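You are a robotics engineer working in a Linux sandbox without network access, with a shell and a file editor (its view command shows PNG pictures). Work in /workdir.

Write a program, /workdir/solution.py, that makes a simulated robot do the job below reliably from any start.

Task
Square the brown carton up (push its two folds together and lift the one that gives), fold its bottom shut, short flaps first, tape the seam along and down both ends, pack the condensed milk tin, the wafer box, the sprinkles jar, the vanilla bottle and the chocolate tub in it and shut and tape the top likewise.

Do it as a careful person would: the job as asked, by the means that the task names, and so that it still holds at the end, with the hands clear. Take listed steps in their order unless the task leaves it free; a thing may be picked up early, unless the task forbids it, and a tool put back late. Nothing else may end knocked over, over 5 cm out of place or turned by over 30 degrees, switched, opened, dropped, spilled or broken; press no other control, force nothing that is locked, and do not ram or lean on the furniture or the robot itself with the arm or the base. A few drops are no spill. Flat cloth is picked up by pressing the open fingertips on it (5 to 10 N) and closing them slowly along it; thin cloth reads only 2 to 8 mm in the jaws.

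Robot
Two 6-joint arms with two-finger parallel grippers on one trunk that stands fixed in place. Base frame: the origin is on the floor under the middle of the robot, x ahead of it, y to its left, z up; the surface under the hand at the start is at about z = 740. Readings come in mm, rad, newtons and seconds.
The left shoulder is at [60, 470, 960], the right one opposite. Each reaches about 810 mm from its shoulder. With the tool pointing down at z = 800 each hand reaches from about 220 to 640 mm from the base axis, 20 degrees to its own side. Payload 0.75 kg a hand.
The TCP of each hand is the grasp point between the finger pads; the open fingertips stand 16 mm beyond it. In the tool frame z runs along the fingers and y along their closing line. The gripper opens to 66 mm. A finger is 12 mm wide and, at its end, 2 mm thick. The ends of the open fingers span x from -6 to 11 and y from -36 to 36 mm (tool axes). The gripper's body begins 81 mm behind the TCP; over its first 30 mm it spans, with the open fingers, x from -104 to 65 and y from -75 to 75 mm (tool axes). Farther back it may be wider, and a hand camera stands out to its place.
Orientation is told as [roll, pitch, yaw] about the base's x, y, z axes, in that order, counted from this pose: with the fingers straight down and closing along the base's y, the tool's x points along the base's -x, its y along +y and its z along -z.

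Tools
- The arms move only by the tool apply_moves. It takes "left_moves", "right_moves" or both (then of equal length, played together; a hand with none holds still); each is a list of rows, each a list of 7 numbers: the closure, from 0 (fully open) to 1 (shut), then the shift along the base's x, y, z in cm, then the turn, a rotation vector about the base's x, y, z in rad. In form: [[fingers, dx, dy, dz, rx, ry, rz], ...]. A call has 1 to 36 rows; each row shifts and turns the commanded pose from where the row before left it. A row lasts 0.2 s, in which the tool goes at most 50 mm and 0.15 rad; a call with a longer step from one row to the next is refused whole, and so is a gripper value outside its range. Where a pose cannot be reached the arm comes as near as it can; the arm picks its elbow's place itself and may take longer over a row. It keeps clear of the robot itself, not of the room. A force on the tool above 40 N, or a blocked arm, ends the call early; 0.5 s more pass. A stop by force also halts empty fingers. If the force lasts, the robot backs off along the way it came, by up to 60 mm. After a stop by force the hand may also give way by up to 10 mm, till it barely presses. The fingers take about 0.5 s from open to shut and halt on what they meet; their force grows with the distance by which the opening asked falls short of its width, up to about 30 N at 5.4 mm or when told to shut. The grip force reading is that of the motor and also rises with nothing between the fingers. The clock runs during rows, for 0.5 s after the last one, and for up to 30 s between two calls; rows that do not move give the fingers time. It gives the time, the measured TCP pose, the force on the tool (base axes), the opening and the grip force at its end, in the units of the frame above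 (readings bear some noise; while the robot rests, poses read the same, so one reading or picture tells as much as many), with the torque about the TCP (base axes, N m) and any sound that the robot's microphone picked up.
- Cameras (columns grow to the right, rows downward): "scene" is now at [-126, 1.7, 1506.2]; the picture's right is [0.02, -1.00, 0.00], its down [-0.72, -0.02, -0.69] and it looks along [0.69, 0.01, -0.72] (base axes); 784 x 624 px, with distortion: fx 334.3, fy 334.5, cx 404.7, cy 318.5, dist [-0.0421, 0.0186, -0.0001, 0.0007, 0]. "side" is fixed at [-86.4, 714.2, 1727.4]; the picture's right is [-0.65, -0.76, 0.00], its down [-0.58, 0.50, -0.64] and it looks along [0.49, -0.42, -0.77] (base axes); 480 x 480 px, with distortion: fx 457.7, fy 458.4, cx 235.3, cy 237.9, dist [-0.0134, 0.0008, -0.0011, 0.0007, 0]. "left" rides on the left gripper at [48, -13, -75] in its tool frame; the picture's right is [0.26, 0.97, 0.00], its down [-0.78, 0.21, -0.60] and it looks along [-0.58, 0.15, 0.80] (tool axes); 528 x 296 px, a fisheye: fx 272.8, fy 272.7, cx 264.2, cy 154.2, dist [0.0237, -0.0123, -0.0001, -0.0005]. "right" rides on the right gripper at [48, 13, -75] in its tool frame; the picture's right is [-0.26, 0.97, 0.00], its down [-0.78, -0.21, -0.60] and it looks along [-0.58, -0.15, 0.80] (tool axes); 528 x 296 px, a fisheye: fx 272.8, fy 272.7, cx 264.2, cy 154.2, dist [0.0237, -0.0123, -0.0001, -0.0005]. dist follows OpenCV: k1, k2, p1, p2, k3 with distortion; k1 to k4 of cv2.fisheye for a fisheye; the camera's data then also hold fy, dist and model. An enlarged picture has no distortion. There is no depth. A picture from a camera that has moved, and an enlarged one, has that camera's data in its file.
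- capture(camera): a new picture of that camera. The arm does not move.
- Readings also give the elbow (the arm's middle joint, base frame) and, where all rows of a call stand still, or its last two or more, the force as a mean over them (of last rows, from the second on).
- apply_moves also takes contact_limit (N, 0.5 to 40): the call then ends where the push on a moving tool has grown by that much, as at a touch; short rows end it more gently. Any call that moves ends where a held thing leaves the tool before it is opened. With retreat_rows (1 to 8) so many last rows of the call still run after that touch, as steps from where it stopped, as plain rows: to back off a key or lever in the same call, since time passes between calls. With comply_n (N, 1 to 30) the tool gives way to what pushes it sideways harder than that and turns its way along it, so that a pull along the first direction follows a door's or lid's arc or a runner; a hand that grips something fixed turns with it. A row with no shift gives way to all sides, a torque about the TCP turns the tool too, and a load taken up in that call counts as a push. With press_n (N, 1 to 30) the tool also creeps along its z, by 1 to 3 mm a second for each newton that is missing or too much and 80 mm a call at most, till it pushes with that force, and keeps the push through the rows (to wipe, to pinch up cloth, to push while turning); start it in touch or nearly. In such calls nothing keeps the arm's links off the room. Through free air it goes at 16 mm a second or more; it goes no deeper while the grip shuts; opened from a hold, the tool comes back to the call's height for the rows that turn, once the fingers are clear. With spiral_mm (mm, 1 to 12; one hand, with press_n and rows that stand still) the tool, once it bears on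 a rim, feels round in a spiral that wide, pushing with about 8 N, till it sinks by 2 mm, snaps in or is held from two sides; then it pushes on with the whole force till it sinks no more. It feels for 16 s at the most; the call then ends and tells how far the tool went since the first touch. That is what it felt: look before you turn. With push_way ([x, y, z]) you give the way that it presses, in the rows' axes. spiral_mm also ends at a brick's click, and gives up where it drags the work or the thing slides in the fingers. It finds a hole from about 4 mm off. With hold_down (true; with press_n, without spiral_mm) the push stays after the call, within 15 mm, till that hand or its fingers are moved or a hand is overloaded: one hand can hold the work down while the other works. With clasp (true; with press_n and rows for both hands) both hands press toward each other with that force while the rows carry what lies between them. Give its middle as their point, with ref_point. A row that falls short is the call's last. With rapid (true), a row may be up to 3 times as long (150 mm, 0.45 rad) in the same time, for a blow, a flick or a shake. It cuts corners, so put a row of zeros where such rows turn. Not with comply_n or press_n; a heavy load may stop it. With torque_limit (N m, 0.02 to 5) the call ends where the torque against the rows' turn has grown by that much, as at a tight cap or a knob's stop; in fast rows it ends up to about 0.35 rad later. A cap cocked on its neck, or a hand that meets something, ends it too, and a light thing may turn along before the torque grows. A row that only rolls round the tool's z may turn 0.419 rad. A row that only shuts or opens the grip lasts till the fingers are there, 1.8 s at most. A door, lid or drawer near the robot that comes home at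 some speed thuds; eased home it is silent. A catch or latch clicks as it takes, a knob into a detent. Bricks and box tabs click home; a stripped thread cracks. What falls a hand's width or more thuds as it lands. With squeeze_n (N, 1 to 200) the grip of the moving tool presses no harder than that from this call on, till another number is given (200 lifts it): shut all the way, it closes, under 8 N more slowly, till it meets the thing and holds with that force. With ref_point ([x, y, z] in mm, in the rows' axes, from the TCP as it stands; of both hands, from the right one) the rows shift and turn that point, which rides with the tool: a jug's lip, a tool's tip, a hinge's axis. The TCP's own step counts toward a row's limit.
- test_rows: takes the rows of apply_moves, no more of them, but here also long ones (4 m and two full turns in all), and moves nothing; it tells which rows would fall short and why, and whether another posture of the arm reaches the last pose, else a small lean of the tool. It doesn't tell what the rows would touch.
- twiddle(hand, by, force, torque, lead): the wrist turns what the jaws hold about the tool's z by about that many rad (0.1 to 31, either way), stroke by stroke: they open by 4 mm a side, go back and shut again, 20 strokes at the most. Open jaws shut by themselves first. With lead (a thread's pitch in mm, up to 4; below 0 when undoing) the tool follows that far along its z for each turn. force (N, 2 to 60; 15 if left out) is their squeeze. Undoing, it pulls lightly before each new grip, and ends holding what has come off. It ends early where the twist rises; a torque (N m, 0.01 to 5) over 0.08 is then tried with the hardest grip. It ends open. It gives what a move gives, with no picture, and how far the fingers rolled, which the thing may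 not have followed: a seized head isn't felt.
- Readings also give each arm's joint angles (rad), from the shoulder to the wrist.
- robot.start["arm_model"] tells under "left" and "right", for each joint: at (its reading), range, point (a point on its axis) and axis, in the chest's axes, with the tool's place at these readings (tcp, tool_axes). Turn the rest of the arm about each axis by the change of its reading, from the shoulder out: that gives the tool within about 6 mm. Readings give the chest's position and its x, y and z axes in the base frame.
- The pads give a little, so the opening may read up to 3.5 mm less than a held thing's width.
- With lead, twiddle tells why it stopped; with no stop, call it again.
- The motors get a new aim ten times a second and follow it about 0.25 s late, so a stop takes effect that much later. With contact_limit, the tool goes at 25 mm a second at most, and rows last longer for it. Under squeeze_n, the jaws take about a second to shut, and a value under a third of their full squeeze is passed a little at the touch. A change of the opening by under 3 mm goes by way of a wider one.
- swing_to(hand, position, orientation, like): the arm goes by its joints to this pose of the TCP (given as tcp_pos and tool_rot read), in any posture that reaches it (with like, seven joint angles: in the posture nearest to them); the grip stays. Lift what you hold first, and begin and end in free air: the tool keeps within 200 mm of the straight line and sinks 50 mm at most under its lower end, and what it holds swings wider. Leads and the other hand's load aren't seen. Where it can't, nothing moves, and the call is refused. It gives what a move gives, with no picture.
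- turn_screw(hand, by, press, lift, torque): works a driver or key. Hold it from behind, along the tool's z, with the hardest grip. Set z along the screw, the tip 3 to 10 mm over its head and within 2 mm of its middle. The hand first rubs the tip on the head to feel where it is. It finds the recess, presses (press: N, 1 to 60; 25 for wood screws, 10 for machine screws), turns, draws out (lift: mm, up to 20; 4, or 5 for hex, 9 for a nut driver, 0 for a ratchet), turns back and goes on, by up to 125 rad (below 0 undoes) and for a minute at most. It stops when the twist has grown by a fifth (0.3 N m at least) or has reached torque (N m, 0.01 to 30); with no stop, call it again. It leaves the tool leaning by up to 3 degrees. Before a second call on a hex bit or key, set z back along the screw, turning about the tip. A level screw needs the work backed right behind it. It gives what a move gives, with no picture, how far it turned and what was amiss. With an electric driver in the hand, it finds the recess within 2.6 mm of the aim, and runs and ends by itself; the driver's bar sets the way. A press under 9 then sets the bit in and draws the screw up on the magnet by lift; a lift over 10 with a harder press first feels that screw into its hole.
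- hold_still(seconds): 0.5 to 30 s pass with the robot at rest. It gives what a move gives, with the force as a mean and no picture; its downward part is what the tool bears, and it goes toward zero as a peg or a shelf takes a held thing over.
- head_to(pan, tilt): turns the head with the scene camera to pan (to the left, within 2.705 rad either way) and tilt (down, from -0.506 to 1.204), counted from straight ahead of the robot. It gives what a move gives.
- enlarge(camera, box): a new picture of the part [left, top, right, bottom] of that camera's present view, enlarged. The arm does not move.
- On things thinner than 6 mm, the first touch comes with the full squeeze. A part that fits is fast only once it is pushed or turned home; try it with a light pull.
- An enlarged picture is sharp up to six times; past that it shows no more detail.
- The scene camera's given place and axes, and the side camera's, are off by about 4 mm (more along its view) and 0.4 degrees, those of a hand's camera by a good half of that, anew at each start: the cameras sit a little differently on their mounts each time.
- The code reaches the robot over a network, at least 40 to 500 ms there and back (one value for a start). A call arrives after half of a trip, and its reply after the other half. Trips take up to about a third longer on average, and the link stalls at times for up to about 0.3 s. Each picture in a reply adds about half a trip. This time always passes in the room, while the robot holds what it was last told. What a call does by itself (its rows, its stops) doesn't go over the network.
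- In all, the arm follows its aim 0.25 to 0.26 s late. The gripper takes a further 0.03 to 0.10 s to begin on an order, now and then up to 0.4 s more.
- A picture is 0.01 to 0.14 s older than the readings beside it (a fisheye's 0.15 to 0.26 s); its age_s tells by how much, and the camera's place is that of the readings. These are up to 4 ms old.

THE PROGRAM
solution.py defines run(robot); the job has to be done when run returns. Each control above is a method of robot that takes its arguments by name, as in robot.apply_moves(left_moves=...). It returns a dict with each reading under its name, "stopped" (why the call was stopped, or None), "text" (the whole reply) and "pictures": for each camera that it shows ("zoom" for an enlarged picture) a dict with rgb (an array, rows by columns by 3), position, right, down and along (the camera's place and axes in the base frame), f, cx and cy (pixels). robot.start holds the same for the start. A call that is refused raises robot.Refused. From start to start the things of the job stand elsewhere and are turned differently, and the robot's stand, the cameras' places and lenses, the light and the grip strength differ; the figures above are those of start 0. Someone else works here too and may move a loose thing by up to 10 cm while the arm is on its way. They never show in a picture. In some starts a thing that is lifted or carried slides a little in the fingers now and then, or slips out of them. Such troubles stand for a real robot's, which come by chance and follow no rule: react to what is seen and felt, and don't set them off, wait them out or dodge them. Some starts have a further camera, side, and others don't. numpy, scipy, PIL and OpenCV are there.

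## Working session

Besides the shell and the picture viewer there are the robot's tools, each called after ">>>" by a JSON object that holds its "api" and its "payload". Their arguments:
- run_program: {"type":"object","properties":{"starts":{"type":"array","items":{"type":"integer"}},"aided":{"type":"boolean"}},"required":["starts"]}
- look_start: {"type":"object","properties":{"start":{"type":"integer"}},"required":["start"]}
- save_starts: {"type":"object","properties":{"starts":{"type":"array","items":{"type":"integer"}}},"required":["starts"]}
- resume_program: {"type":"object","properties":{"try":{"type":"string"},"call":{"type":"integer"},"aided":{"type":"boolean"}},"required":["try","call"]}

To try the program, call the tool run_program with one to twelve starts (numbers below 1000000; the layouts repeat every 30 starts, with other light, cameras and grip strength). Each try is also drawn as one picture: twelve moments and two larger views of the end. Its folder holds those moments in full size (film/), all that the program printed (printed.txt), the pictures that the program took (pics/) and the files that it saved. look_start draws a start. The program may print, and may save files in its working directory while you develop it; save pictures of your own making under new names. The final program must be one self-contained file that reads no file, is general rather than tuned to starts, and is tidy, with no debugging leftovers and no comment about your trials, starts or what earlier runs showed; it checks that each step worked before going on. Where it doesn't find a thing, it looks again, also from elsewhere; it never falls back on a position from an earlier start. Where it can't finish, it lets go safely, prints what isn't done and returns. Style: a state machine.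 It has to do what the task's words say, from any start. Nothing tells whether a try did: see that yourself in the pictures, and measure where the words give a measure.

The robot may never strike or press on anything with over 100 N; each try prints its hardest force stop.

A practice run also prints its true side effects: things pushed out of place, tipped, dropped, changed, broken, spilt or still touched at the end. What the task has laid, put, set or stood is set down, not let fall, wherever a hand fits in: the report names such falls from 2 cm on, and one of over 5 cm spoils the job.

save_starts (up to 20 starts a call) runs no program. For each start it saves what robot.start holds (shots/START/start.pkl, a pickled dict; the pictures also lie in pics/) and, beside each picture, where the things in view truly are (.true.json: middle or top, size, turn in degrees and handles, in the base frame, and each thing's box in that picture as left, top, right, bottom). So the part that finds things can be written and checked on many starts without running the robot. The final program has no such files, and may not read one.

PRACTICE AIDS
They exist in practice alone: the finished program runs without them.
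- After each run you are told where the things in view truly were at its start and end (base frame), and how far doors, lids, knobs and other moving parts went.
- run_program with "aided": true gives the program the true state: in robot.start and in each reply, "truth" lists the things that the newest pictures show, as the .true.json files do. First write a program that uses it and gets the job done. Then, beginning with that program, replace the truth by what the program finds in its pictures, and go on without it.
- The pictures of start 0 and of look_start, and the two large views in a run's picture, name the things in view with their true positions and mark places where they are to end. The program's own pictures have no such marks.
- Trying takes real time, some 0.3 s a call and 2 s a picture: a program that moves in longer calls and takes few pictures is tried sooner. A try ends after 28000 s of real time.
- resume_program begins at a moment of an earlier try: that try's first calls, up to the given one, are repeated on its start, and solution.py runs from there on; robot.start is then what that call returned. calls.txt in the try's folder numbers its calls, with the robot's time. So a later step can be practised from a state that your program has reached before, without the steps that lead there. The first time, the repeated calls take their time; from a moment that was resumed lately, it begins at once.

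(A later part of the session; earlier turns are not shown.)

```bash
cd /workdir && cat src/p4.py && sed -n 1,230p src/p5.py
```

```text
# ---------------------------------------------------------------- strokes

def lying_point(carton, u, v, z):
    """A point over the table, from the middle of a lying carton's lowest wall: u toward its right fold and v toward its top."""
    return (carton.centre + (u - SHORT / 2 * cos(carton.corner)) * carton.a - v * carton.c) * LEVEL + (TABLE + z) * Z


def squaring_strokes(carton, height):
    """For each hand the phases of opening a flat carton; the right fingertip meets its fold at a height."""
    def left(u, z, tilt=24):
        return placed(lying_point(carton, u, -43, z), tool_axes(lean(carton.a, tilt) - 0.15 * carton.c, -carton.a), TIP_EDGE)

    def right(u, z):
        return placed(lying_point(carton, u, -43, z), tool_axes(lean(-carton.a, 23) - 0.2 * carton.c, carton.a), TIP_EDGE)

    def arc(corner):
        slide, push = np.interp(corner, [40, 85], [0, 60]), np.interp(corner, [10, 28, 50], [14, 5, 1])
        radius, tilt = SHORT - np.interp(corner, [20, 50], [0, 1.5]), np.interp(corner, [40, 90], [24, 45])
        extra = np.interp(corner, [20, 50], [height - 10, 0])
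        return (left(slide - LONG / 2 + push - BOARD * sin(corner), 10 * sin(tilt), tilt),
                right(slide + LONG / 2 + radius * cos(corner) - push, BOARD + extra + radius * sin(corner)))

    down = [(left(-111, 70), right(260, 80)), (left(-111, 15), right(260, 20)), (left(-110, 3), right(260, height)), (left(-105, 3), right(254, height))]
    phases = {
        'down': down,
        'push': [(left(-86, 3), right(236, height))] + [arc(corner) for corner in (4, 8, 12)],
        'lift': [arc(corner) for corner in range(16, 41, 4)],
        'open': [arc(corner) for corner in range(44, 97, 4)],
        'ease': [arc(corner) for corner in range(88, 39, -8)],
        'off': [(left(-85, 70, 30), right(250, 130)), (left(-100, 200, 30), right(275, 200))],
        'lower': [arc(corner) for corner in (32, 24, 16, 8, 2)] + down[::-1],
    }
    return {name: dict(zip(SIDES, map(list, zip(*poses)))) for name, poses in phases.items()}


def standing_strokes(tube, target):
    """For the right hand the ways to pinch an opened carton's upper flap, carry it upright and set it down."""
    def onto(depth, pitch, height):
        R = tool_axes(-tube.c * cos(pitch) - Z * sin(pitch), tube.a) @ turn(Y, -12)
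        return placed(tube.flap(BACK, 0, FLAP - depth, height, -5), R)

    pinch = [onto(-4, 48, 60), onto(3, 48, 0), onto(27, 36, -6), onto(45, 20, 0)]
    down = [placed(target.flap(BACK, 0, FLAP - 45, along=-5) + height * Z, turn(target.a, tilt) @ leaning(-target.a, 12))
            for height, tilt in ((35, 10), (15, 5), (0, 2))]
    (p, R), half = pinch[-1], blend(pinch[-1], down[0], 0.4)
    return pinch, [(p + [20, 0, 130], turn(tube.a, 10) @ R), (half[0] * LEVEL + 1010 * Z, half[1]), down[0]], down[1:]


def finger(point, R, toward):
    """The pose of the open hand that brings to a point the tip of the finger on one side."""
    return (*placed(point, R, [5, np.sign(R[:, 1] @ toward) * 33, 16]), 0)


def flipping_strokes(carton, target):
    """For each hand the ways to clasp the end walls, lift, roll the carton over, set it down and let go."""
    middle, yaw = (carton.centre + target.centre) / 2 * LEVEL + [-15, 50, 950], -65

    def clasp(side, centre, carton_yaw, roll, pitch, push):
        sign = 1 if side == 'left' else -1
        line = heading(carton_yaw if side == 'left' else yaw)
        R = turn(line, roll) @ tool_axes(sign * line, -sign * Z)
        upper = np.sign(R[2, 1]) if pitch else 0
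        point = centre - sign * heading(carton_yaw) * (LONG / 2 + BOARD - push) + 33 * abs(upper) * Z
        return (*placed(point, turn(np.cross(Z, sign * line), pitch * (28 if side == 'left' else 45)) @ R, [5, 33 * upper, 16]), 0)

    start, end = carton.centre - 12.5 * Z, target.centre + 12.5 * Z
    phases = {
        'down': [(start + 110 * Z, carton.yaw, -90, 1, -30), (start, carton.yaw, -90, 1, -20)],
        'clasp': [(start, carton.yaw, -90, 1, 10)],
        'lift': [(start + 50 * Z, (carton.yaw + yaw) / 2, -90, 0.75, 10), (middle, yaw, -90, 0, 10)],
        'roll': [(middle, yaw, roll, 0, 10) for roll in range(-60, 91, 30)],
        'lower': [(end + 90 * Z, (target.yaw + yaw) / 2, 90, 0.75, 10), (end + 25 * Z, target.yaw, 90, 1, 10), (end, target.yaw, 90, 1, 10)],
        'loose': [(end, target.yaw, 90, 1, -20)],
        'off': [(end + 90 * Z, target.yaw, 90, 1, -35)],
    }
    return {name: {side: [clasp(side, *key) for key in keys] for side in SIDES} for name, keys in phases.items()}


def taping_pose(carton, a, c, slant, aside=0.0):
    """The tool pose that holds the gun's roller at a point beside the seam, the handle slanting ahead of upright."""
    x = -Z * cos(slant) + carton.a * sin(slant)
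    axes = np.column_stack([x, np.cross(-carton.b, x), -carton.b])
    return carton.at(a, aside, c) + axes @ (Gun.HANDLE + [-6.5, 6, -13]), axes @ Gun.hold(52)


def tip_on_flap(carton, k, R, angle, radius, off, along=0.0):
    return placed(carton.flap(k, angle, radius, off, along), R)


def spreading_stroke(carton, k, R, along):
    """With shut fingers, from inside the carton, bend a flap outward so far that it stays out of the way."""
    edge = [(0, 120, -32), (0, 50, -30)] + [(angle, 52, np.interp(angle, [-70, -15], [-2, -16])) for angle in range(-15, -131, -15)]
    return [tip_on_flap(carton, k, R, *key, along) for key in edge + [(-130, 52, -2), (-90, 52, -14), (-60, 70, -40)]]


def raising_stroke(carton, k, R, along, to):
    """With shut fingers, from under its edge, bring a spread flap up."""
    rest = carton.flaps[k]
    keys = [(rest, 125, -50), (rest, 110, 20), (rest, 62, 22)]
    keys += [(angle, 60, np.interp(angle, [-60, 0], [16, 3])) for angle in np.linspace(rest + 15, to, 7)] + [(0, 62, 35), (0, 120, 45)]
    return [tip_on_flap(carton, k, R, *key, along) for key in keys]


def sliding_strokes(carton, target, solids):
    """The places a flat carton passes on its way to a target, and the stroke of each hand that presses on it and drags it there."""
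    def places(bulge):
        return [Carton.lying(*(carton.centre + t * (target.centre - carton.centre) + bulge * sin(180 * t))[:2],
                             carton.yaw + t * (target.yaw - carton.yaw)) for t in np.linspace(0, 1, 5)]

    def room(way):
        return min(solid.distance(outline(place)).min() for solid in solids for place in way[1:-1])

    way = max((places(np.array([x, y, 0])) for x in (0, -20) for y in (0, 15, 30)), key=lambda way: min(room(way), 8))
    spots = {'left': [(u, v, tilt) for tilt in (15, 22, 30, 38) for u, v in ((-60, 0), (-75, -40), (-75, -95))],
             'right': [(u, v, tilt) for tilt in (10, 20) for u, v in ((95, 0), (95, 40), (130, 0))]}
    strokes = {}
    for side in SIDES:
        for u, v, tilt in spots[side]:
            points = [lying_point(place, u, v, 10 if side == 'left' else 13) for place in way]
            R = leaning(points[0] - SHOULDER[side], tilt)
            R = tool_axes(R[:, 2], -X) if side == 'right' else R
            strokes[side] = [placed(point, R) for point in [points[0] + 100 * Z, points[0] + 18 * Z] + points + [points[-1] + 100 * Z]]
            if ease(side, strokes[side])[0] > 15:
                break
    return way, strokes


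def outline(carton):
    """Points all over a flat carton."""
    return np.array([lying_point(carton, u, v, 6) for u in np.linspace(-100, 250, 15) for v in np.linspace(-130, 130, 11)])


# The TCP and the tool axes in a good's own axes, and the turn of the hand with which it comes onto the good.
Grip = namedtuple('Grip', 'point axes skew tilt')


def grips(good, tilts, skews=((0, 0),)):
    point = (good.kind.height / 2 - 11) * Z
    ways = range(0, 360, 15) if good.kind.radius else (0, 180)
    for (swivel, cant), tilt, way, roll in itertools.product(skews, tilts, ways, (0, 180)):
        if tilt or not roll:
            yield Grip(point, leaning(heading(way), tilt, roll), turn(Z, swivel) @ turn(X, cant), tilt)


def grip_pose(good, grip):
    return good.centre + good.axes @ grip.point, good.axes @ grip.axes


def taking_stroke(good, grip):
    p, R = grip_pose(good, grip)
    coming = good.axes @ grip.skew @ grip.axes
    return [(p - 50 * coming[:, 2] + 10 * Z, coming), (p, coming), (p + 20 * Z - 3 * coming[:, 2], coming)]


def setting_stroke(good, grip, height=60):
    p, R = grip_pose(good, grip)
    return [(p + height * Z, R), (p + 15 * Z, R), (p, R)]


def held_balls(good, grip):
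    """A gripped good as balls in tool axes."""
    kind = good.kind
    radius = kind.radius or kind.half[1]
    centres = np.array([[x * (kind.half[0] - kind.half[1]), 0, z * (kind.height / 2 - radius + 4)] for x in (-1, 1) for z in (-1, 0, 1)])
    return np.column_stack([(centres - grip.point) @ grip.axes, np.full(len(centres), radius + 2)])


def hand_room(side, pose, solids, opening):
    local = hand_balls(side, opening)
    return Balls(pose[0] + local[:, :3] @ pose[1].T, local[:, 3]).clearance(solids)


def gap(good, solids):
    """The least distance of a standing good's sides from solids."""
    around = heading(np.arange(7.5, 360, 15))
    rim = around * good.kind.radius + np.clip(1.7 * around, -1, 1) * [*good.kind.half, 0]
    points = good.centre + rim @ good.axes.T
    return min([solid.distance(points).min() for solid in solids], default=np.inf)


# ---------------------------------------------------------------- the job

FURNITURE = [Solid([550, 0, TABLE - 40], [340, 1000, 40])]
REST = {'left': np.array([280.0, 430.0, 1080.0]), 'right': np.array([280.0, -520.0, 1080.0])}
FLOOR = TABLE + 2 * BOARD
SPREAD = (-66,) * 4


class Job:
    """The state machine. Each state is a method that does one step, checks it and returns the next state."""

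    def __init__(self, robot):
        self.arms = Arms(robot)
        self.eyes = Eyes(robot, self.arms)
        self.carton = self.gun = self.flat_place = self.place = None
        self.goods, self.packed = {}, {}
        self.upright = False
        self.fold_height, self.aside = 10.0, 0.0

    # ---- helpers

    def station(self, upright, corner=90.0, flaps=(0, 0, 0, 0)):
        """The carton where both hands can work on it."""
        return Carton.standing(*self.place, -46, upright, corner, flaps)

    def around(self, *but):
        """All that an arm may run into, but for some things."""
        things = [thing for thing in (self.carton, self.gun, self.eyes.room) if thing and thing not in but]
        goods = [good.solid() for name, good in {**self.goods, **self.packed}.items() if name not in but]
        return FURNITURE + goods + [solid for thing in things for solid in thing.solids()]

    def begin(self, side, stroke, grip=None, but=()):
        """Take a hand to the first pose of a stroke, in the posture that suits all of it."""
        path = ease(side, stroke)[1]
        if path is None:
            raise Trouble(f'the {side} arm cannot follow its stroke')
        self.arms.travel(side, path[0], self.around(*but), grip)

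    def rest(self, *sides):
        for side in sides or SIDES:
            if norm(self.arms.pose(side)[0] - REST[side]) > 30:
                self.begin(side, [(REST[side], TOOL_DOWN)])

    def begin_both(self, strokes, grip):
        """Take both hands to their strokes; the one whose place is free goes first."""
        paths = {side: ease(side, strokes[side])[1] for side in SIDES}
        if any(path is None for path in paths.values()):
            raise Trouble('an arm cannot follow its stroke')
        room = {side: body(side, paths[side][0]).clearance([self.arms.body(OTHER[side])]) for side in SIDES}
        first = max(SIDES, key=room.get)
        if room[first] < 20:
            self.rest(OTHER[first])
        for side in (first, OTHER[first]):
            self.arms.travel(side, paths[side][0], self.around(), grip)

    def look(self, flaps=None, corner=None):
        """Find the carton again, its flaps and corner being about as expected."""
        old = self.carton
        self.carton = self.eyes.carton(Carton(old.centre, old.axes, old.corner if corner is None else corner,
                                              old.flaps if flaps is None else flaps, old.far_flaps))
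        return self.carton

    # ---- finding things and making room

    def survey(self):
        for side in SIDES:
            self.arms.swing(side, self.arms.joints(side))
        self.rest()
        self.carton, self.gun, self.goods = self.eyes.survey()
        roll = self.gun.at(Gun.ROLL)[1]
        self.flat_place = Carton.lying(438, max(roll + 255, -180), -92)
        self.place = 405, max(roll + 225, -170)
        return self.slide

    def slide(self):
        """Drag the flat carton to where both folds are in reach."""
        arms, flat, target = self.arms, self.carton, self.flat_place
        if (np.abs(flat.centre - target.centre) < [12, 9, 99]).all() and abs(flat.yaw - target.yaw) < 4:
            return self.square
        strokes = sliding_strokes(flat, target, self.gun.solids())[1]
        self.begin_both(strokes, 1)
        arms.move(**{side: strokes[side][1] for side in SIDES})
        arms.move(**{side: strokes[side][2] for side in SIDES}, speed=40)
        for side in SIDES:
            arms[side].press(12)
        arms.move(**{side: strokes[side][2:-1] for side in SIDES}, speed=50)
        for side in SIDES:
            arms[side].press(0)
        arms.move(**{side: strokes[side][-1] for side in SIDES})
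        self.carton = self.eyes.carton(target)
        return self.slide

    # ---- setting the carton up

    def square(self):
        """Push the two folds together and lift the one that gives."""
        arms, flat = self.arms, self.carton

        def tip(side):
            p, R = arms.pose(side)
            return p + R @ TIP_EDGE

        phases = squaring_strokes(flat, self.fold_height)
        self.begin_both({side: sum((phases[name][side] for name in ('down', 'push', 'lift', 'open')), []) for side in SIDES}, 1)
        arms.move(**phases['down'], speed=60)
        print('   z', tip('left')[2] - TABLE, tip('right')[2] - TABLE)  #D
        phases = squaring_strokes(flat, 2 * self.fold_height + TABLE - tip('right')[2])
        arms.move(**phases['push'], speed=20)
        print('   D', norm(tip('right') - tip('left')))  #D
        if norm(tip('right') - tip('left')) < 333:
            self.fold_height -= 2.2
            arms.shift(left=70 * Z - 20 * flat.a, right=60 * Z + 10 * flat.a)
            self.look()
            return self.slide
        arms.move(**phases['lift'], speed=60)
        print('   D', norm(tip('right') - tip('left')))  #D
        if norm(tip('right') - tip('left')) > 337:
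            self.fold_height += 1.8
            arms.move(**phases['lower'], speed=80)
            self.look()
            return self.slide
        for name, speed in (('open', 70), ('ease', 100), ('off', 150)):
            arms.move(**phases[name], speed=speed)
        self.carton = self.eyes.carton(Carton.lying(*(flat.centre + 8 * flat.a)[:2], flat.yaw, 38))
        if self.carton.corner < 25:
            raise Trouble('the carton did not open')
        return self.stand

    def stand(self):
        """Take the opened carton by its upper bottom flap and stand it bottom up."""
        arms, tube = self.arms, self.carton
        target = self.station(False)
        pinch, carry, down = standing_strokes(tube, target)
        self.begin('left', [placed(target.at(-270, 60, 120), leaning(target.a, 55))], 0)
        self.begin('right', pinch + carry, 0)
        arms.move(right=pinch[1:], speed=80)
        arms.move(right=(pinch[-1][0] + 10 * Z, None, 1), rest=2)
        arms.move(right=carry, rest=2)
        arms.move(right=down, speed=40)
        self.carton = self.eyes.carton(target.sheared(tube.corner))
        return self.fold_first_flap

    def fold_first_flap(self):
        """While the right hand holds the carton, fold its near short flap, which squares it and keeps it so."""
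        held = self.carton
        shapes = [held.sheared(corner) for corner in np.linspace(held.corner, 90, 7)]
        self.carton = box = shapes[-1]
        keys = [(shapes[0], 0, 100, 35), (shapes[0], 0, 55, 25)] + [(shape, 0, 55, 4) for shape in shapes]
        keys += [(box, angle, 56 - angle / 10, 5) for angle in (10, 20, 30, 45, 60, 75, 90, 108)]
        stroke = [finger(shape.flap(NEAR, *key, -23), leaning(box.a, 55), -box.b) for shape, *key in keys]
        self.arms.move(left=stroke[:2])
        self.arms.move(left=stroke[2:], speed=50)
        self.arms.move(left=[finger(box.flap(NEAR, *key, -33), leaning(box.a, 55), -box.b) for key in ((80, 48, 15), (30, 55, 35), (0, -14, 20), (0, -14, 3))])
        if self.look((55, 0, 0, 0)).corner < 78:
            raise Trouble('the carton is not square')
        self.arms.move(right=(None, None, 0.5), rest=2)
        self.arms.move(right=(self.arms.goal('right')[0] + 70 * Z + 10 * box.a - 10 * box.b, turn(box.a, 14) @ leaning(-box.a, 10)))
        return self.fold_second_flap

    def fold_second_flap(self):
        """Fold the far short flap while the left hand backs the carton."""
        box = self.carton
        keys = [(0, 110, 27), (0, 56, 17)] + [(angle, 56 - angle / 12, 2) for angle in range(0, 106, 15)] + [(50, 56, 20)]
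        stroke = [finger(box.flap(FAR, *key, -10), leaning(box.b, 8), box.a) for key in keys]
        self.arms.move(right=stroke[:2])
        self.arms.move(right=stroke[2:], speed=60)
        self.arms.move(left=[placed(box.at(-150, 0, height), leaning(box.a, 55)) for height in (0, 100)])
        self.look((50, 65, 0, 0))
        return self.fold_short_flaps

    def fold_short_flaps(self):
        """Push both short flaps down at once, and end with a finger of the right hand on each."""
        arms, box = self.arms, self.carton
        near, far = np.linspace(np.minimum(box.flaps[:2], 65) - 5, [92, 76], 7).T
        left = [(near[0], 100, 40), (near[0], 50, 25)] + [(angle, 55 - angle / 6, 5) for angle in near]
        left = [tip_on_flap(box, NEAR, leaning(box.a, 60), *key) for key in left]
        R = leaning(box.b, 8)
        right = [(far[0], 100, 32), (far[0], 58, 17)] + [(angle, np.interp(angle, [50, 76], [56, 63]), 2) for angle in far]
        right = [finger(box.flap(FAR, *key, -20), R, box.a) for key in right]
        self.begin_both({'left': left, 'right': right}, 0)
        arms.move(left=left[1], right=right[1])
        arms.move(left=left[2:], right=right[2:], speed=45)
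        box = self.look((85, 80, *box.flaps[2:]))
        arms.move(right=[placed(box.at(0, -20, height), R) for height in (7, -18)], speed=45)
        arms.move(left=[placed(box.at(-70, 0, 25), left[0][1]), placed(box.at(-135, 0, 100), left[0][1])])
        self.look((95, 95, *box.flaps[2:]))
        return self.fold_long_flaps

    def fold_long_flaps(self):
        """Fold the back flap over the short ones, hold it there and fold the front flap."""
        arms, box = self.arms, self.carton
        z = lean(turn(Z, -25) @ box.a, 52)
        R = tool_axes(z, np.cross(box.b - 0.27 * Z, z))
        keys = [(0, 110, 45), (0, 56, 35), (0, 56, 15)] + [(angle, 56, 5) for angle in range(0, 91, 15)] + [(90, 60, 5)]
        back = [finger(box.flap(BACK, *key, -60), R, -box.b) for key in keys + [(90, 60, 20), (60, 56, 35), (30, 56, 85)]]
        arms.move(left=back[:3])
        arms.move(left=back[3:-4], speed=40)
        arms['left'].press(12)
        arms.move(left=back[-4], rest=2)
        arms.shift(right=110 * Z - 20 * box.b + 30 * box.a)
        box = self.look((88, 88, 90, box.flaps[FRONT]))
        R = leaning(turn(Z, 20) @ box.b, 33)
        keys = [(0, 110, 52), (0, 55, 30)] + [(angle, 55, 5) for angle in (0, 15, 30, 45, 60, 75, 90, 98)] + [(60, 55, 32), (40, 55, 82)]
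        front = [tip_on_flap(box, FRONT, R, *key, -45) for key in keys]
        arms.move(right=front[:2])
        arms.move(right=front[2:-2], speed=50)
        arms['left'].press(0)
        arms.move(left=back[-3:], right=front[-3:], speed=100)
        self.look((60, 60, 50, 50))
        return self.take_gun

    # ---- taping

    def gun_stroke(self):
        """The way down onto the gun's handle, and the posture above it."""
        p = self.gun.at(Gun.HANDLE)
        strokes = [[(p + height * Z, self.gun.axes @ turn(X, cant) @ Gun.hold(43)) for height in (70, 6, 0)] for cant in (7, -7, 10, -10)]
        choices = [(stroke, trace('right', stroke, q)) for stroke in strokes for q in postures('right', *stroke[0]) if q[4] < 0 and q[5] < 0]
        choices = [(stroke, path) for stroke, path in choices if path is not None]
        if not choices:
            raise Trouble('the tape gun is out of reach')
        stroke, path = max(choices, key=lambda choice: min(margin(choice[1]).min(), 0.08))
        return stroke, path[0]

    def bear_gun(self, weight):
        R = Gun.hold(52)
        self.arms['right'].loads = [((Gun.WEIGHT_AT - Gun.HANDLE) @ R, -weight * Z)] if weight else []
        self.arms['right'].held = [np.column_stack([(Gun.BALLS[:, :3] - Gun.HANDLE) @ R, Gun.BALLS[:, 3]])] if weight else []
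```

```bash
cd /workdir && sed -n 231,448p src/p5.py; for f in dev/wrap.py dev/teyes.py dev/col.py dev/mk dev/L.py dev/ed.py dev/tr.py dev/last dev/dry.py dev/steps.py; do echo "### $f"; cat $f; done
```

```text
    def take_gun(self):
        arms = self.arms
        self.gun = self.eyes.gun(self.gun)
        stroke, q = self.gun_stroke()
        arms.travel('right', q, self.around(), 0.2)
        arms.move(right=stroke[-1], speed=50)
        arms.move(right=(None, None, 1), rest=3)
        if not 17 < arms.opening('right') < 27:
            raise Trouble('the hand missed the tape gun')
        self.bear_gun(3.7)
        arms.move(right=stroke[0], speed=40)
        return self.tape

    def roll(self, *keys, **options):
        """Move the gun's roller through keys (a, c, slant); tells how often the tape was heard to come off its roll."""
        self.arms.heard = ''
        self.arms.move(right=[taping_pose(self.carton, *key, self.aside) for key in keys], **options)
        return self.arms.heard.count('rip')

    def tape(self):
        """Hold both long flaps down, and roll the tape up the far end."""
        arms, box = self.arms, self.carton
        R = leaning(box.a, 45)
        self.begin('left', [placed(box.at(-60, 0, height), R) for height in (80, 5)], 0)
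        arms['left'].press(22)
        arms.move(left=placed(box.at(-60, 0, 5), R), speed=40)
        box = self.look((90,) * 4)
        self.begin('right', [taping_pose(box, *key) for key in ((150, 30, 0), (135, -48, -42), (0, 3, 0), (-100, -55, 58))], but=[self.gun])
        self.bear_gun(7)
        self.roll((135, -48, -42), (122, -48, -42), speed=80)
        self.roll((100, -48, -42), (100, -4, -42), (118, 0, -40), speed=30)
        return self.tape_seam

    def tape_seam(self):
        """Roll the tape along the seam, the left hand stepping aside on the way, then down the near end, and cut it there."""
        arms, box = self.arms, self.carton
        self.roll((116, 22, -28), (93, 22, -15), speed=50)
        self.roll((93, 3, -15), (30, 3, -6), speed=35)
        arms['left'].press(0)
        arms.shift(left=10 * Z, speed=30)
        arms.shift(left=30 * Z - 30 * box.a)
        R = leaning(turn(Z, -50) @ box.a, 55)
        arms.move(left=[(*placed(box.at(-70, 80, 40), R), 1), placed(box.at(-10, 55, 30), R)])
        arms.move(left=placed(box.at(-10, 55, 5), R), speed=30)
        arms['left'].press(24)
        arms.move(left=(None, None))
        self.roll((-95, 3, 3), (-97, 22, 10), speed=40)
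        self.roll((-124, 18, 45), (-124, -8, 58), speed=50, spin=25)
        self.roll((-97, -8, 58), (-97, -52, 58), speed=30)
        self.roll((-112, -56, 36), (-150, -56, 32), (-150, 60, 20), speed=80, spin=25)
        arms['left'].press(0)
        arms.move(left=[placed(box.at(-10, 55, 30), R), placed(box.at(-120, 200, 120), R)])
        self.bear_gun(3.7)
        return self.put_gun_back

    def put_gun_back(self):
        arms = self.arms
        stroke, q = self.gun_stroke()
        arms.travel('right', q, self.around(self.gun))
        arms.move(right=stroke[1], speed=40)
        self.bear_gun(0)
        arms.move(right=stroke[2])
        arms.move(right=(None, None, 0.2), rest=2)
        arms.move(right=stroke[0])
        self.look()
        return self.finish if self.upright else self.flip

    # ---- packing

    def flip(self):
        """Clasp the carton between both hands and turn its open top up."""
        target = self.station(True)
        phases = flipping_strokes(self.carton, target)
        self.begin_both({side: sum((phase[side] for phase in phases.values()), []) for side in SIDES}, 0)
        for name, speed, spin in (('down', 150, 35), ('clasp', 30, 35), ('lift', 60, 23), ('roll', 60, 35), ('lower', 50, 23),
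                                  ('loose', 40, 35), ('off', 150, 35)):
            self.arms.move(**phases[name], speed=speed, spin=spin)
        self.carton, self.upright = self.eyes.carton(target), True
        return self.spread

    def flap_axes(self, k, swivel, tilt, roll):
        return leaning(turn(Z, swivel) @ -self.carton.wall(k)[1], tilt, roll)

    def spread(self):
        """Bend the top flaps outward, two opposite ones at a time, so that a hand fits into the carton."""
        if max(self.carton.flaps[2:]) > -45:
            along, hands = -60, [(BACK, 40, 38, 180), (FRONT, 0, 18, 90)]
        elif max(self.carton.flaps[:2]) > -45:
            along, hands = 0, [(NEAR, 0, 35, 0), (FAR, 0, 18, 90)]
        else:
            return self.pack
        strokes = {side: spreading_stroke(self.carton, hand[0], self.flap_axes(*hand), along) for side, hand in zip(SIDES, hands)}
        self.begin_both(strokes, 1)
        self.arms.move(**strokes, speed=70)
        self.look([SPREAD[k] if k in (hands[0][0], hands[1][0]) else angle for k, angle in enumerate(self.carton.flaps)])
        return self.spread

    def takings(self, side, good, solids, tilts, skews=((0, 0),), need=6):
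        """The grips with which a hand can take a good, each with the room it leaves."""
        opening = min(good.kind.width + 22, 66)
        for grip in grips(good, tilts, skews):
            stroke = taking_stroke(good, grip)
            if postures(side, *stroke[1]):
                room = ease(side, stroke, solids, opening)[0]
                if room > need:
                    yield min(room, 20), grip

    def into_carton(self, good, grip):
        """The room left at best, and the place, when the right hand sets a gripped good into the carton."""
        box, choices = self.carton, []
        solids = box.solids()[:8] + [other.solid() for other in self.packed.values()]
        turns = range(0, 360, 15) if good.kind.radius else (90, 270)
        for angle, da, db in itertools.product(turns, (0, -3, 3), (0, -3, 3)):
            a, b = good.kind.slot[0] + da, good.kind.slot[1] + db
            place = Good.standing(good.name, *box.at(a, b, 0)[:2], box.yaw + angle, FLOOR - 2 * (abs(a) < 20))
            room = min(hand_room('right', grip_pose(place, grip), solids, good.kind.width + 8), gap(place, solids), 10)
            choices.append((room - 0.4 * np.hypot(da, db), place))
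        for room, place in sorted(choices, key=lambda choice: -choice[0]):
            if ease('right', setting_stroke(place, grip, 150))[0] > 10:
                return room, place
        return -np.inf, None

    def packing_grip(self, good):
        """The best grip with which the right hand can both take a good and set it into the carton."""
        for tilt in (0, 5, 10, 15):
            found = sorted(self.takings('right', good, self.around(good.name), [tilt]), key=lambda choice: -choice[0])
            for _, grip in found[:2]:
                if self.into_carton(good, grip)[0] > 2:
                    return grip
        return None

    def relay(self, good):
        """A hand, a grip and a place on the table from which the right hand can pack the good."""
        solids = self.around(good.name)
        spots = [np.array([x, y, 0.0]) for x in range(270, 471, 20) for y in range(0, 161, 20)]
        places = []
        for spot in sorted(spots, key=lambda spot: norm((spot - SHOULDER['right']) * LEVEL)):
            place = Good.standing(good.name, *spot[:2], bearing(spot - SHOULDER['right']))
            if len(places) < 4 and gap(place, solids[1:]) > 20 and self.packing_grip(place):
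                places.append(place)
        return self.moving(good, places, solids)

    def moving(self, good, places, solids):
        """A hand, a grip and the first of some places to which it can move a good."""
        for tilt, side in itertools.product(range(0, 71, 10), SIDES):
            found = sorted(self.takings(side, good, solids, [tilt]), key=lambda choice: -choice[0])
            for place, (_, grip) in itertools.product(places, found[:3]):
                turns = range(0, 360, 20) if good.kind.radius else (0, 180)
                turned = [Good(good.name, place.centre, turn(Z, angle) @ place.axes) for angle in turns]
                rooms = [min(ease(side, setting_stroke(one, grip), solids, good.kind.width + 12)[0], 20)
                         - abs(wrap(one.yaw - good.yaw)) / 90 for one in turned]
                if max(rooms) > 6:
                    return side, grip, turned[int(np.argmax(rooms))]
        return None

    def take(self, side, good, grip):
        arms, width = self.arms, good.kind.width
        stroke = taking_stroke(good, grip)
        self.begin(side, stroke, max(1 - (width + 22) / 66, 0))
        arms.move(**{side: stroke[1]}, speed=70)
        arms.move(**{side: (None, None, 1)}, rest=2)
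        if abs(arms.opening(side) - width + 1.5) > 5:
            raise Trouble(f'the hand missed the {good.name}')
        arms[side].held = [held_balls(good, grip)]
        arms.move(**{side: stroke[2]}, speed=60)
        del self.goods[good.name]

    def set_down(self, side, place, grip, height):
        arms = self.arms
        stroke = setting_stroke(place, grip, height)
        self.begin(side, stroke)
        arms.move(**{side: stroke[1]}, speed=110)
        arms.move(**{side: stroke[2]}, speed=30)
        arms.move(**{side: (None, None, max(1 - (place.kind.width + 8) / 66, 0))}, rest=2)
        arms[side].held = []
        arms.move(**{side: (stroke[2][0] + max(height - 30, 50) * Z, None)}, speed=110)

    def pack(self):
        """Set the next good into the carton, after bringing it into the right hand's reach if need be."""
        if not self.goods:
            return self.raise_flaps
        self.rest('left')
        self.look()
        for name in [name for name in GOODS if name in self.goods]:
            good = self.goods[name] = self.eyes.good(self.goods[name])
            grip = self.packing_grip(good)
            if grip:
                self.take('right', good, grip)
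                place = self.into_carton(good, grip)[1]
                self.set_down('right', place, grip, 150)
                self.packed[name] = place
                return self.pack
            plan = self.relay(good)
            if plan:
                side, grip, place = plan
                self.take(side, good, grip)
                self.set_down(side, place, grip, 20)
                self.goods[name] = place
                return self.pack
        raise Trouble('no hand can get at the goods')

    def raise_flaps(self):
        """Bring the spread flaps upright again, two opposite ones at a time."""
        if min(self.carton.flaps[2:]) < -15:
            along, hands = -60, [(BACK, 40, 40, 180), (FRONT, -10, 35, 0)]
        elif min(self.carton.flaps[:2]) < -15:
            along, hands = 0, [(NEAR, 0, 40, 0), (FAR, -20, 35, -90)]
        else:
            return self.fold_short_flaps
        strokes = {side: raising_stroke(self.carton, hand[0], self.flap_axes(*hand), along, 20) for side, hand in zip(SIDES, hands)}
        self.begin_both(strokes, 1)
        self.arms.move(**strokes, speed=80)
        self.look([0 if k in (hands[0][0], hands[1][0]) else angle for k, angle in enumerate(self.carton.flaps)])
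        return self.raise_flaps

    def finish(self):
        self.rest()
### dev/wrap.py


# ======== dev wrapper
import json,pickle,time,base64,traceback,io,os
from PIL import Image
np.set_printoptions(precision=1,suppress=True,linewidth=200)
TR={};NS=[0];RESUME=None;STOP=();SNAP=();START=None;VERB=();CUR=['']
def truth(r):
    T={t['name'].replace('brown carton ',''):t for t in r.get('truth') or []};TR.update(T);return T
def true_carton(T,e):
    up=e.far_flaps>45;W=['left','right','front','back'] if up else ['left','right','back','front'];end=['top','bottom'] if up else ['bottom','top']
    names=[w+' wall' if w!='front' else 'brown carton' for w in W]+[f'{w} {x} flap' for x in end for w in W]
    fl=[T[n]['now'] if n in T else a for n,a in zip(names[4:8],e.flaps)]
    th=T['left wall']['now'] if 'left wall' in T else 180-T['back wall']['now'] if 'back wall' in T else T['right wall']['now'] if 'right wall' in T else None
    th=e.corner if th is None else 180-th if up else th
    mk=lambda x:Carton(e.centre+x[:3],rotation(x[3:]/100)@e.axes,th,fl,e.far_flaps)
    f=least_squares(lambda x:np.concatenate([s.centre-T[n]['centre'] for s,n in zip(mk(x).solids(),names) if n in T]+[x*.01]),np.zeros(6),loss='soft_l1')
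    c=mk(f.x);c.tilt=np.degrees(norm(f.x[3:5]/100));return c
def true_good(T,n):
    t=T[n];g=Good(n,t['centre'],turn(Z,t.get('yaw',0)));g.tilt=t['tilt'];return g
def true_gun(T):
    g=T['green tape gun'];return Gun(*(np.array(g['centre'])-turn(Z,g['yaw'])@[-141.5,50.5,0])[:2],g['yaw'])
def cs(c): return f"C{c.centre.round().astype(int)} y{c.yaw:.1f} th{c.corner:.0f} f{c.flaps.round().astype(int)}"+(f" t{c.tilt:.0f}" if getattr(c,'tilt',0)>2 else '')
def snap(J,tag,at=None,size=230,cams=('scene',)):
    at=J.carton.at(0,0,0) if at is None else np.array(at,float)
    for cam in cams:
        if cam in SIDES: r=J.arms.robot.capture(camera=cam);im=r['pictures'][cam]
        else:
            p=J.arms.robot.start.get('pictures',{}).get(cam) or CAM0.get(cam) or CAM0.setdefault(cam,J.arms.robot.capture(camera=cam)['pictures'][cam])
            d=at-p['position'];z=d@p['along'];u=np.array([d@p['right'],d@p['down']])/z*p['f']+[p['cx'],p['cy']];h=size*p['f']/z;H,W=p['rgb'].shape[:2]
            im=J.arms.robot.enlarge(camera=cam,box=[int(max(0,u[0]-h)),int(max(0,u[1]-h*.8)),int(min(W,u[0]+h)),int(min(H,u[1]+h*.8))])['pictures']['zoom']
        Image.fromarray(im['rgb']).save(f'a{NS[0]:02d}_{tag}.jpg',quality=90);NS[0]+=1
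CAM0={}
class _P(pickle.Pickler):
    def persistent_id(s,o):
        if o is s.robot: return 'robot'
        if isinstance(o,type) and globals().get(o.__name__) is o and o.__module__==Job.__module__: return o.__name__
class _U(pickle.Unpickler):
    def persistent_load(s,n): return s.robot if n=='robot' else globals()[n]
def dump(o,robot,f):
    with open(f,'wb') as h: p=_P(h,2);p.robot=robot;p.dump(o)
def undump(b,robot):
    u=_U(io.BytesIO(b));u.robot=robot;return u.load()
_play=Arms.play
def _lp(A,frames,*a,**k):
    try: _play(A,frames,*a,**k)
    finally:
        T=truth(A.last)
        if CUR[0] in VERB:
            J=CUR[1];s=cs(true_carton(T,J.carton)) if T else ''
            print('   ',*[f"{x[0]}:e{(A.pose(x)[0]-A.goal(x)[0]).round().astype(int)} o{A.opening(x):.0f}" for x in frames[0]],s,*[l[l.index('heard')+6:][:30] for l in A.last['text'].split('\n') if 'heard' in l])
Arms.play=_lp
def run(robot):
    if RESUME:
        import zlib
        J,name=undump(zlib.decompress(base64.b64decode(RESUME)),robot);J.arms.last=robot.start;state=getattr(J,START or name)
    else: J=Job(robot);state=J.survey
    CUR[1:]=[J];truth(robot.start);n=0;seen={}
    try:
        while state:
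            name=CUR[0]=state.__name__;last=J.arms.last;t=last['clock'];seen[name]=seen.get(name,0)+1
            J.arms.last=None;dump((J,name),robot,f'm{n:02d}_{name}_{t:.1f}.pkl');J.arms.last=last
            if (name in STOP and n) or seen[name]>(14 if name=='pack' else 4): break
            t0=time.process_time();state=state();T=truth(J.arms.last)
            print(n,name,f"t{J.arms.last['clock']:.0f} cpu{time.process_time()-t0:.0f}",cs(true_carton(T,J.carton)) if T else '');n+=1
            if name in SNAP: snap(J,name)
    except Exception:
        print(CUR[0],traceback.format_exc()[-330:]);snap(J,'fail')
    print(' '*2500)
### dev/teyes.py
class Room0:
    def solids(s): return [Solid([800,0,850],[80,900,110]),Solid([450,520,790],[150,220,60]),Solid([450,-700,780],[190,190,40])]
class Eyes:
    def __init__(s,robot,arms):
        s.robot,s.arms,s.room=robot,arms,Room0()
        if hasattr(robot,'capture'):
            for k,o in zip(SIDES,([1.05,-0.1,0.09,-2.21,-2.22,-0.23],[0.72,0.24,-0.35,-2.54,-1.2,0.09])): arms[k].offset=np.radians(o);arms.adopt(k)
    def survey(s):
        T=truth(s.robot.capture(camera='scene'))
        return s.carton(Carton.lying(480,-120,-94)),Gun(591.6,-431.9,7),{n:true_good(TR,n) for n in GOODS}
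    def carton(s,e):
        c=true_carton(truth(s.arms.last),e);R=turn(Z,c.yaw-e.yaw)@e.axes
        z=Carton.lying(0,0,0,c.corner).centre[2] if abs(e.c[2])<.5 else e.centre[2]
        return Carton([*c.centre[:2],z],R,c.corner,c.flaps,e.far_flaps)
    def gun(s,g): return g
    def good(s,g): return true_good(TR,g.name)
### dev/col.py
def xp(self):
    A,E=self.arms,self.eyes;D=dict(scene=[],wrist=[])
    rb=A.robot
    for side in SIDES: A.swing(side,A.joints(side))
    self.rest();E.aim();D['native']=E.scene.__dict__
    for lo,hi in STRIPS: D['scene'].append(E.zoom(corners((190,lo,740),(730,hi,830))).__dict__)
    U=[Solid([600,0,800],[400,1000,80]),Solid([800,0,900],[180,1000,150])]
    for side in SIDES:
        for q in OUTLOOKS:
            A.travel(side,q,U,0);v=E.wrist(side);truth(A.last);D['wrist'].append((side,A.joints(side),v.__dict__))
        self.rest(side)
    D['truth']=TR;pickle.dump(D,open('survey.pkl','wb'));print(len(TR),'green tape gun' in TR);print(' '*2500);raise SystemExit
def run(robot):
    truth(robot.start)
    try: xp(Job(robot))
    except SystemExit: pass
### dev/mk
#!/usr/bin/env python3
# mk "python settings" [run markindex]
import sys,glob,base64,zlib,os
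s=''.join(open(f).read() for f in sorted(glob.glob('/workdir/src/p*.py')))+open('/workdir/dev/wrap.py').read()
for a in sys.argv[1].split('@'): s+='\n'+(open('/workdir/dev/'+a).read() if a.endswith('.py') else a)+'\n'
if len(sys.argv)>2:
    r=glob.glob(f'/workdir/runs/{int(sys.argv[2]):03d}_*')[0];f=glob.glob(f'{r}/m{int(sys.argv[3]):02d}_*.pkl')[0];t=float(f[:-4].split('_')[-1])
    s+=f'\nRESUME={base64.b64encode(zlib.compress(open(f,"rb").read()))!r}\n'
    L=[l.split() for l in open(r+'/calls.txt')]
    print(os.path.basename(r),os.path.basename(f),min(L,key=lambda l:abs(float(l[1])-t))[:3])
open('/workdir/solution.py','w').write(s)
### dev/L.py
import os,sys,glob,json,pickle,time
for _f in sorted(glob.glob('/workdir/src/p*.py')): exec(compile(open(_f).read(),_f,'exec'))
from PIL import Image
np.set_printoptions(precision=1,suppress=True,linewidth=200)
def deg(q): return np.degrees(q).round().astype(int)
def show(side,poses,**k):
    r,P=ease(side,poses,**k)
    if P is None: return 'none'
    P=deg(P);return f'{r:.0f} '+' '.join(f'{a}..{b}' for a,b in zip(P.min(0),P.max(0)))
### dev/ed.py
import glob
def sub(a,b,n=1):
    hit=[f for f in glob.glob('/workdir/src/p*.py') if a in open(f).read()]
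    assert len(hit)==1,(hit,a);s=open(hit[0]).read();assert n==0 or s.count(a)==n,(s.count(a),a);open(hit[0],'w').write(s.replace(a,b))
def between(a,b,new):
    hit=[f for f in glob.glob('/workdir/src/p*.py') if a in open(f).read()]
    assert len(hit)==1,(hit,a);s=open(hit[0]).read();assert s.count(a)==1,a;i=s.index(a);j=s.index(b,i+1) if b else len(s);open(hit[0],'w').write(s[:i]+new+s[j:])
### dev/tr.py
import json,glob,numpy as np
def T(s):
    d={}
    for f in glob.glob(f'/workdir/shots/{s}/**/*.true.json',recursive=True):
        for t in json.load(open(f))['things']: d[t['name']]=t
    return d
### dev/last
#!/bin/bash
# print + montage of last run
python3 -c "from PIL import Image;Image.new(\"RGB\",(8,8)).save(\"/workdir/v/a.jpg\")"; d=$(ls -d /workdir/runs/* | tail -1); echo $d; grep -v '^ *$' $d/printed.txt | cut -c1-260 | sed 's/\[ */[/g; s/  */ /g'
ls $d/a*.jpg >/dev/null 2>&1 && /workdir/dev/m.py ${1:-4} ${2:-390} $d/a*.jpg; date
### dev/dry.py
exec(open('/workdir/dev/L.py').read());exec(open('/workdir/dev/tr.py').read());exec(open('/workdir/dev/teyes.py').read())
GIVE*=0;DRAG*=0;DRAG_BY_LOAD*=0
class Dry:
    class Refused(Exception):pass
    def __init__(s):
        s.q={k:postures(k,REST[k]+50,TOOL_DOWN)[0] for k in SIDES};s.o={k:66 for k in SIDES};s.t=0;s.start=s.read()
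    def read(s):
        d=dict(stopped=None,text='',clock=s.t)
        for k in SIDES:
            p,R=forward(k,s.q[k])[:2];d.update({k+'_joint angles':np.insert(s.q[k],2,0),k+'_tcp_pos':p,k+'_tool_rot':Rotation.from_matrix(R@TOOL_DOWN).as_euler('xyz'),k+'_opening':s.o[k]})
        return d
    def swing_to(s,hand,position,orientation,like): s.q[hand]=np.delete(like,2);return s.read()
M={};W={}
def play(A,frames,rest=0,**o):
    r=A.robot;r.t+=.2*(len(frames)+rest)+.8
    for f in frames:
        for k,(q,g) in f.items():
            M['jump']=min(M.get('jump',0),-np.degrees(np.abs(q-r.q[k]).max()));r.q[k]=A[k].q=q;A[k].grip=g;r.o[k]=66*(1-g)
            if g==1:
                p=forward(k,q)[0]
                for x in J.goods.values():
                    if norm(x.centre-p)<40: A[k].w=x.kind.width
                if J.gun and norm(J.gun.at(Gun.HANDLE)-p)<9: A[k].w=22
                r.o[k]=getattr(A[k],'w',0)
            else: A[k].w=0
        b={k:body(k,r.q[k],r.o[k],A[k].held) for k in SIDES}
        v=dict(hands=b['left'].clearance([b['right']]),trunk=min(x.clearance(TRUNK) for x in b.values()),lim=min(np.degrees(margin(q)) for q in r.q.values()))
        if J.goods and NAME!='pack': v['goods']=min(x.clearance([g.solid() for g in J.goods.values()]) for x in b.values())
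        if sys._getframe(1).f_code.co_name=='move': v['sing']=min(np.degrees(abs(r.q[k][4])) for k in f)
        for k in v:
            if v[k]<M.get(k,999): M[k]=v[k];W[k]=f"{sys._getframe(2).f_lineno}:{[id(x) for x in frames].index(id(f))}/{len(frames)}"
    A.last=r.read()
    if NAME=='square' and 'push' in open('/workdir/src/p5.py').readlines()[sys._getframe(2).f_lineno-1]: A.last['right_joint angles'][0]-=.06
Arms.play=play
def dry(start,yaw=0):
    global J,NAME
    t=T(start)
    Eyes.survey=lambda s:(Carton.lying(487,-119,-94),Gun(591.6,-431.9,7),{n:Good(n,t[n]['centre'],turn(Z,t[n].get('yaw',0))) for n in GOODS})
    Eyes.carton=lambda s,e:e;Eyes.good=lambda s,g:g
    J=Job(Dry());state=J.survey
    while state:
        NAME=state.__name__;M.clear();t0=time.time();state=state();print(NAME,f't{J.arms.robot.t:.0f} cpu{time.time()-t0:.1f}',*[f'{k}{v:.0f}@{W.get(k)}' for k,v in M.items() if v<(12 if k!='jump' else -20)])
if __name__=='__main__': dry(0)
### dev/steps.py
_move=Arms.move
STEP=();SNAPAT=()
def _sm(A,left=None,right=None,**k):
    w=left if isinstance(left,list) else right if isinstance(right,list) else None
    if CUR[0] not in STEP or w is None: return _move(A,left,right,**k)
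    g=lambda x,i:x[min(i,len(x)-1)] if isinstance(x,list) else x
    for i in range(len(w)):
        _move(A,g(left,i),g(right,i),**k);SN[0]+=1
        if SN[0] in SNAPAT: snap(CUR[1],f's{SN[0]}',size=170,cams=('side',))
SN=[0];Arms.move=_sm
```

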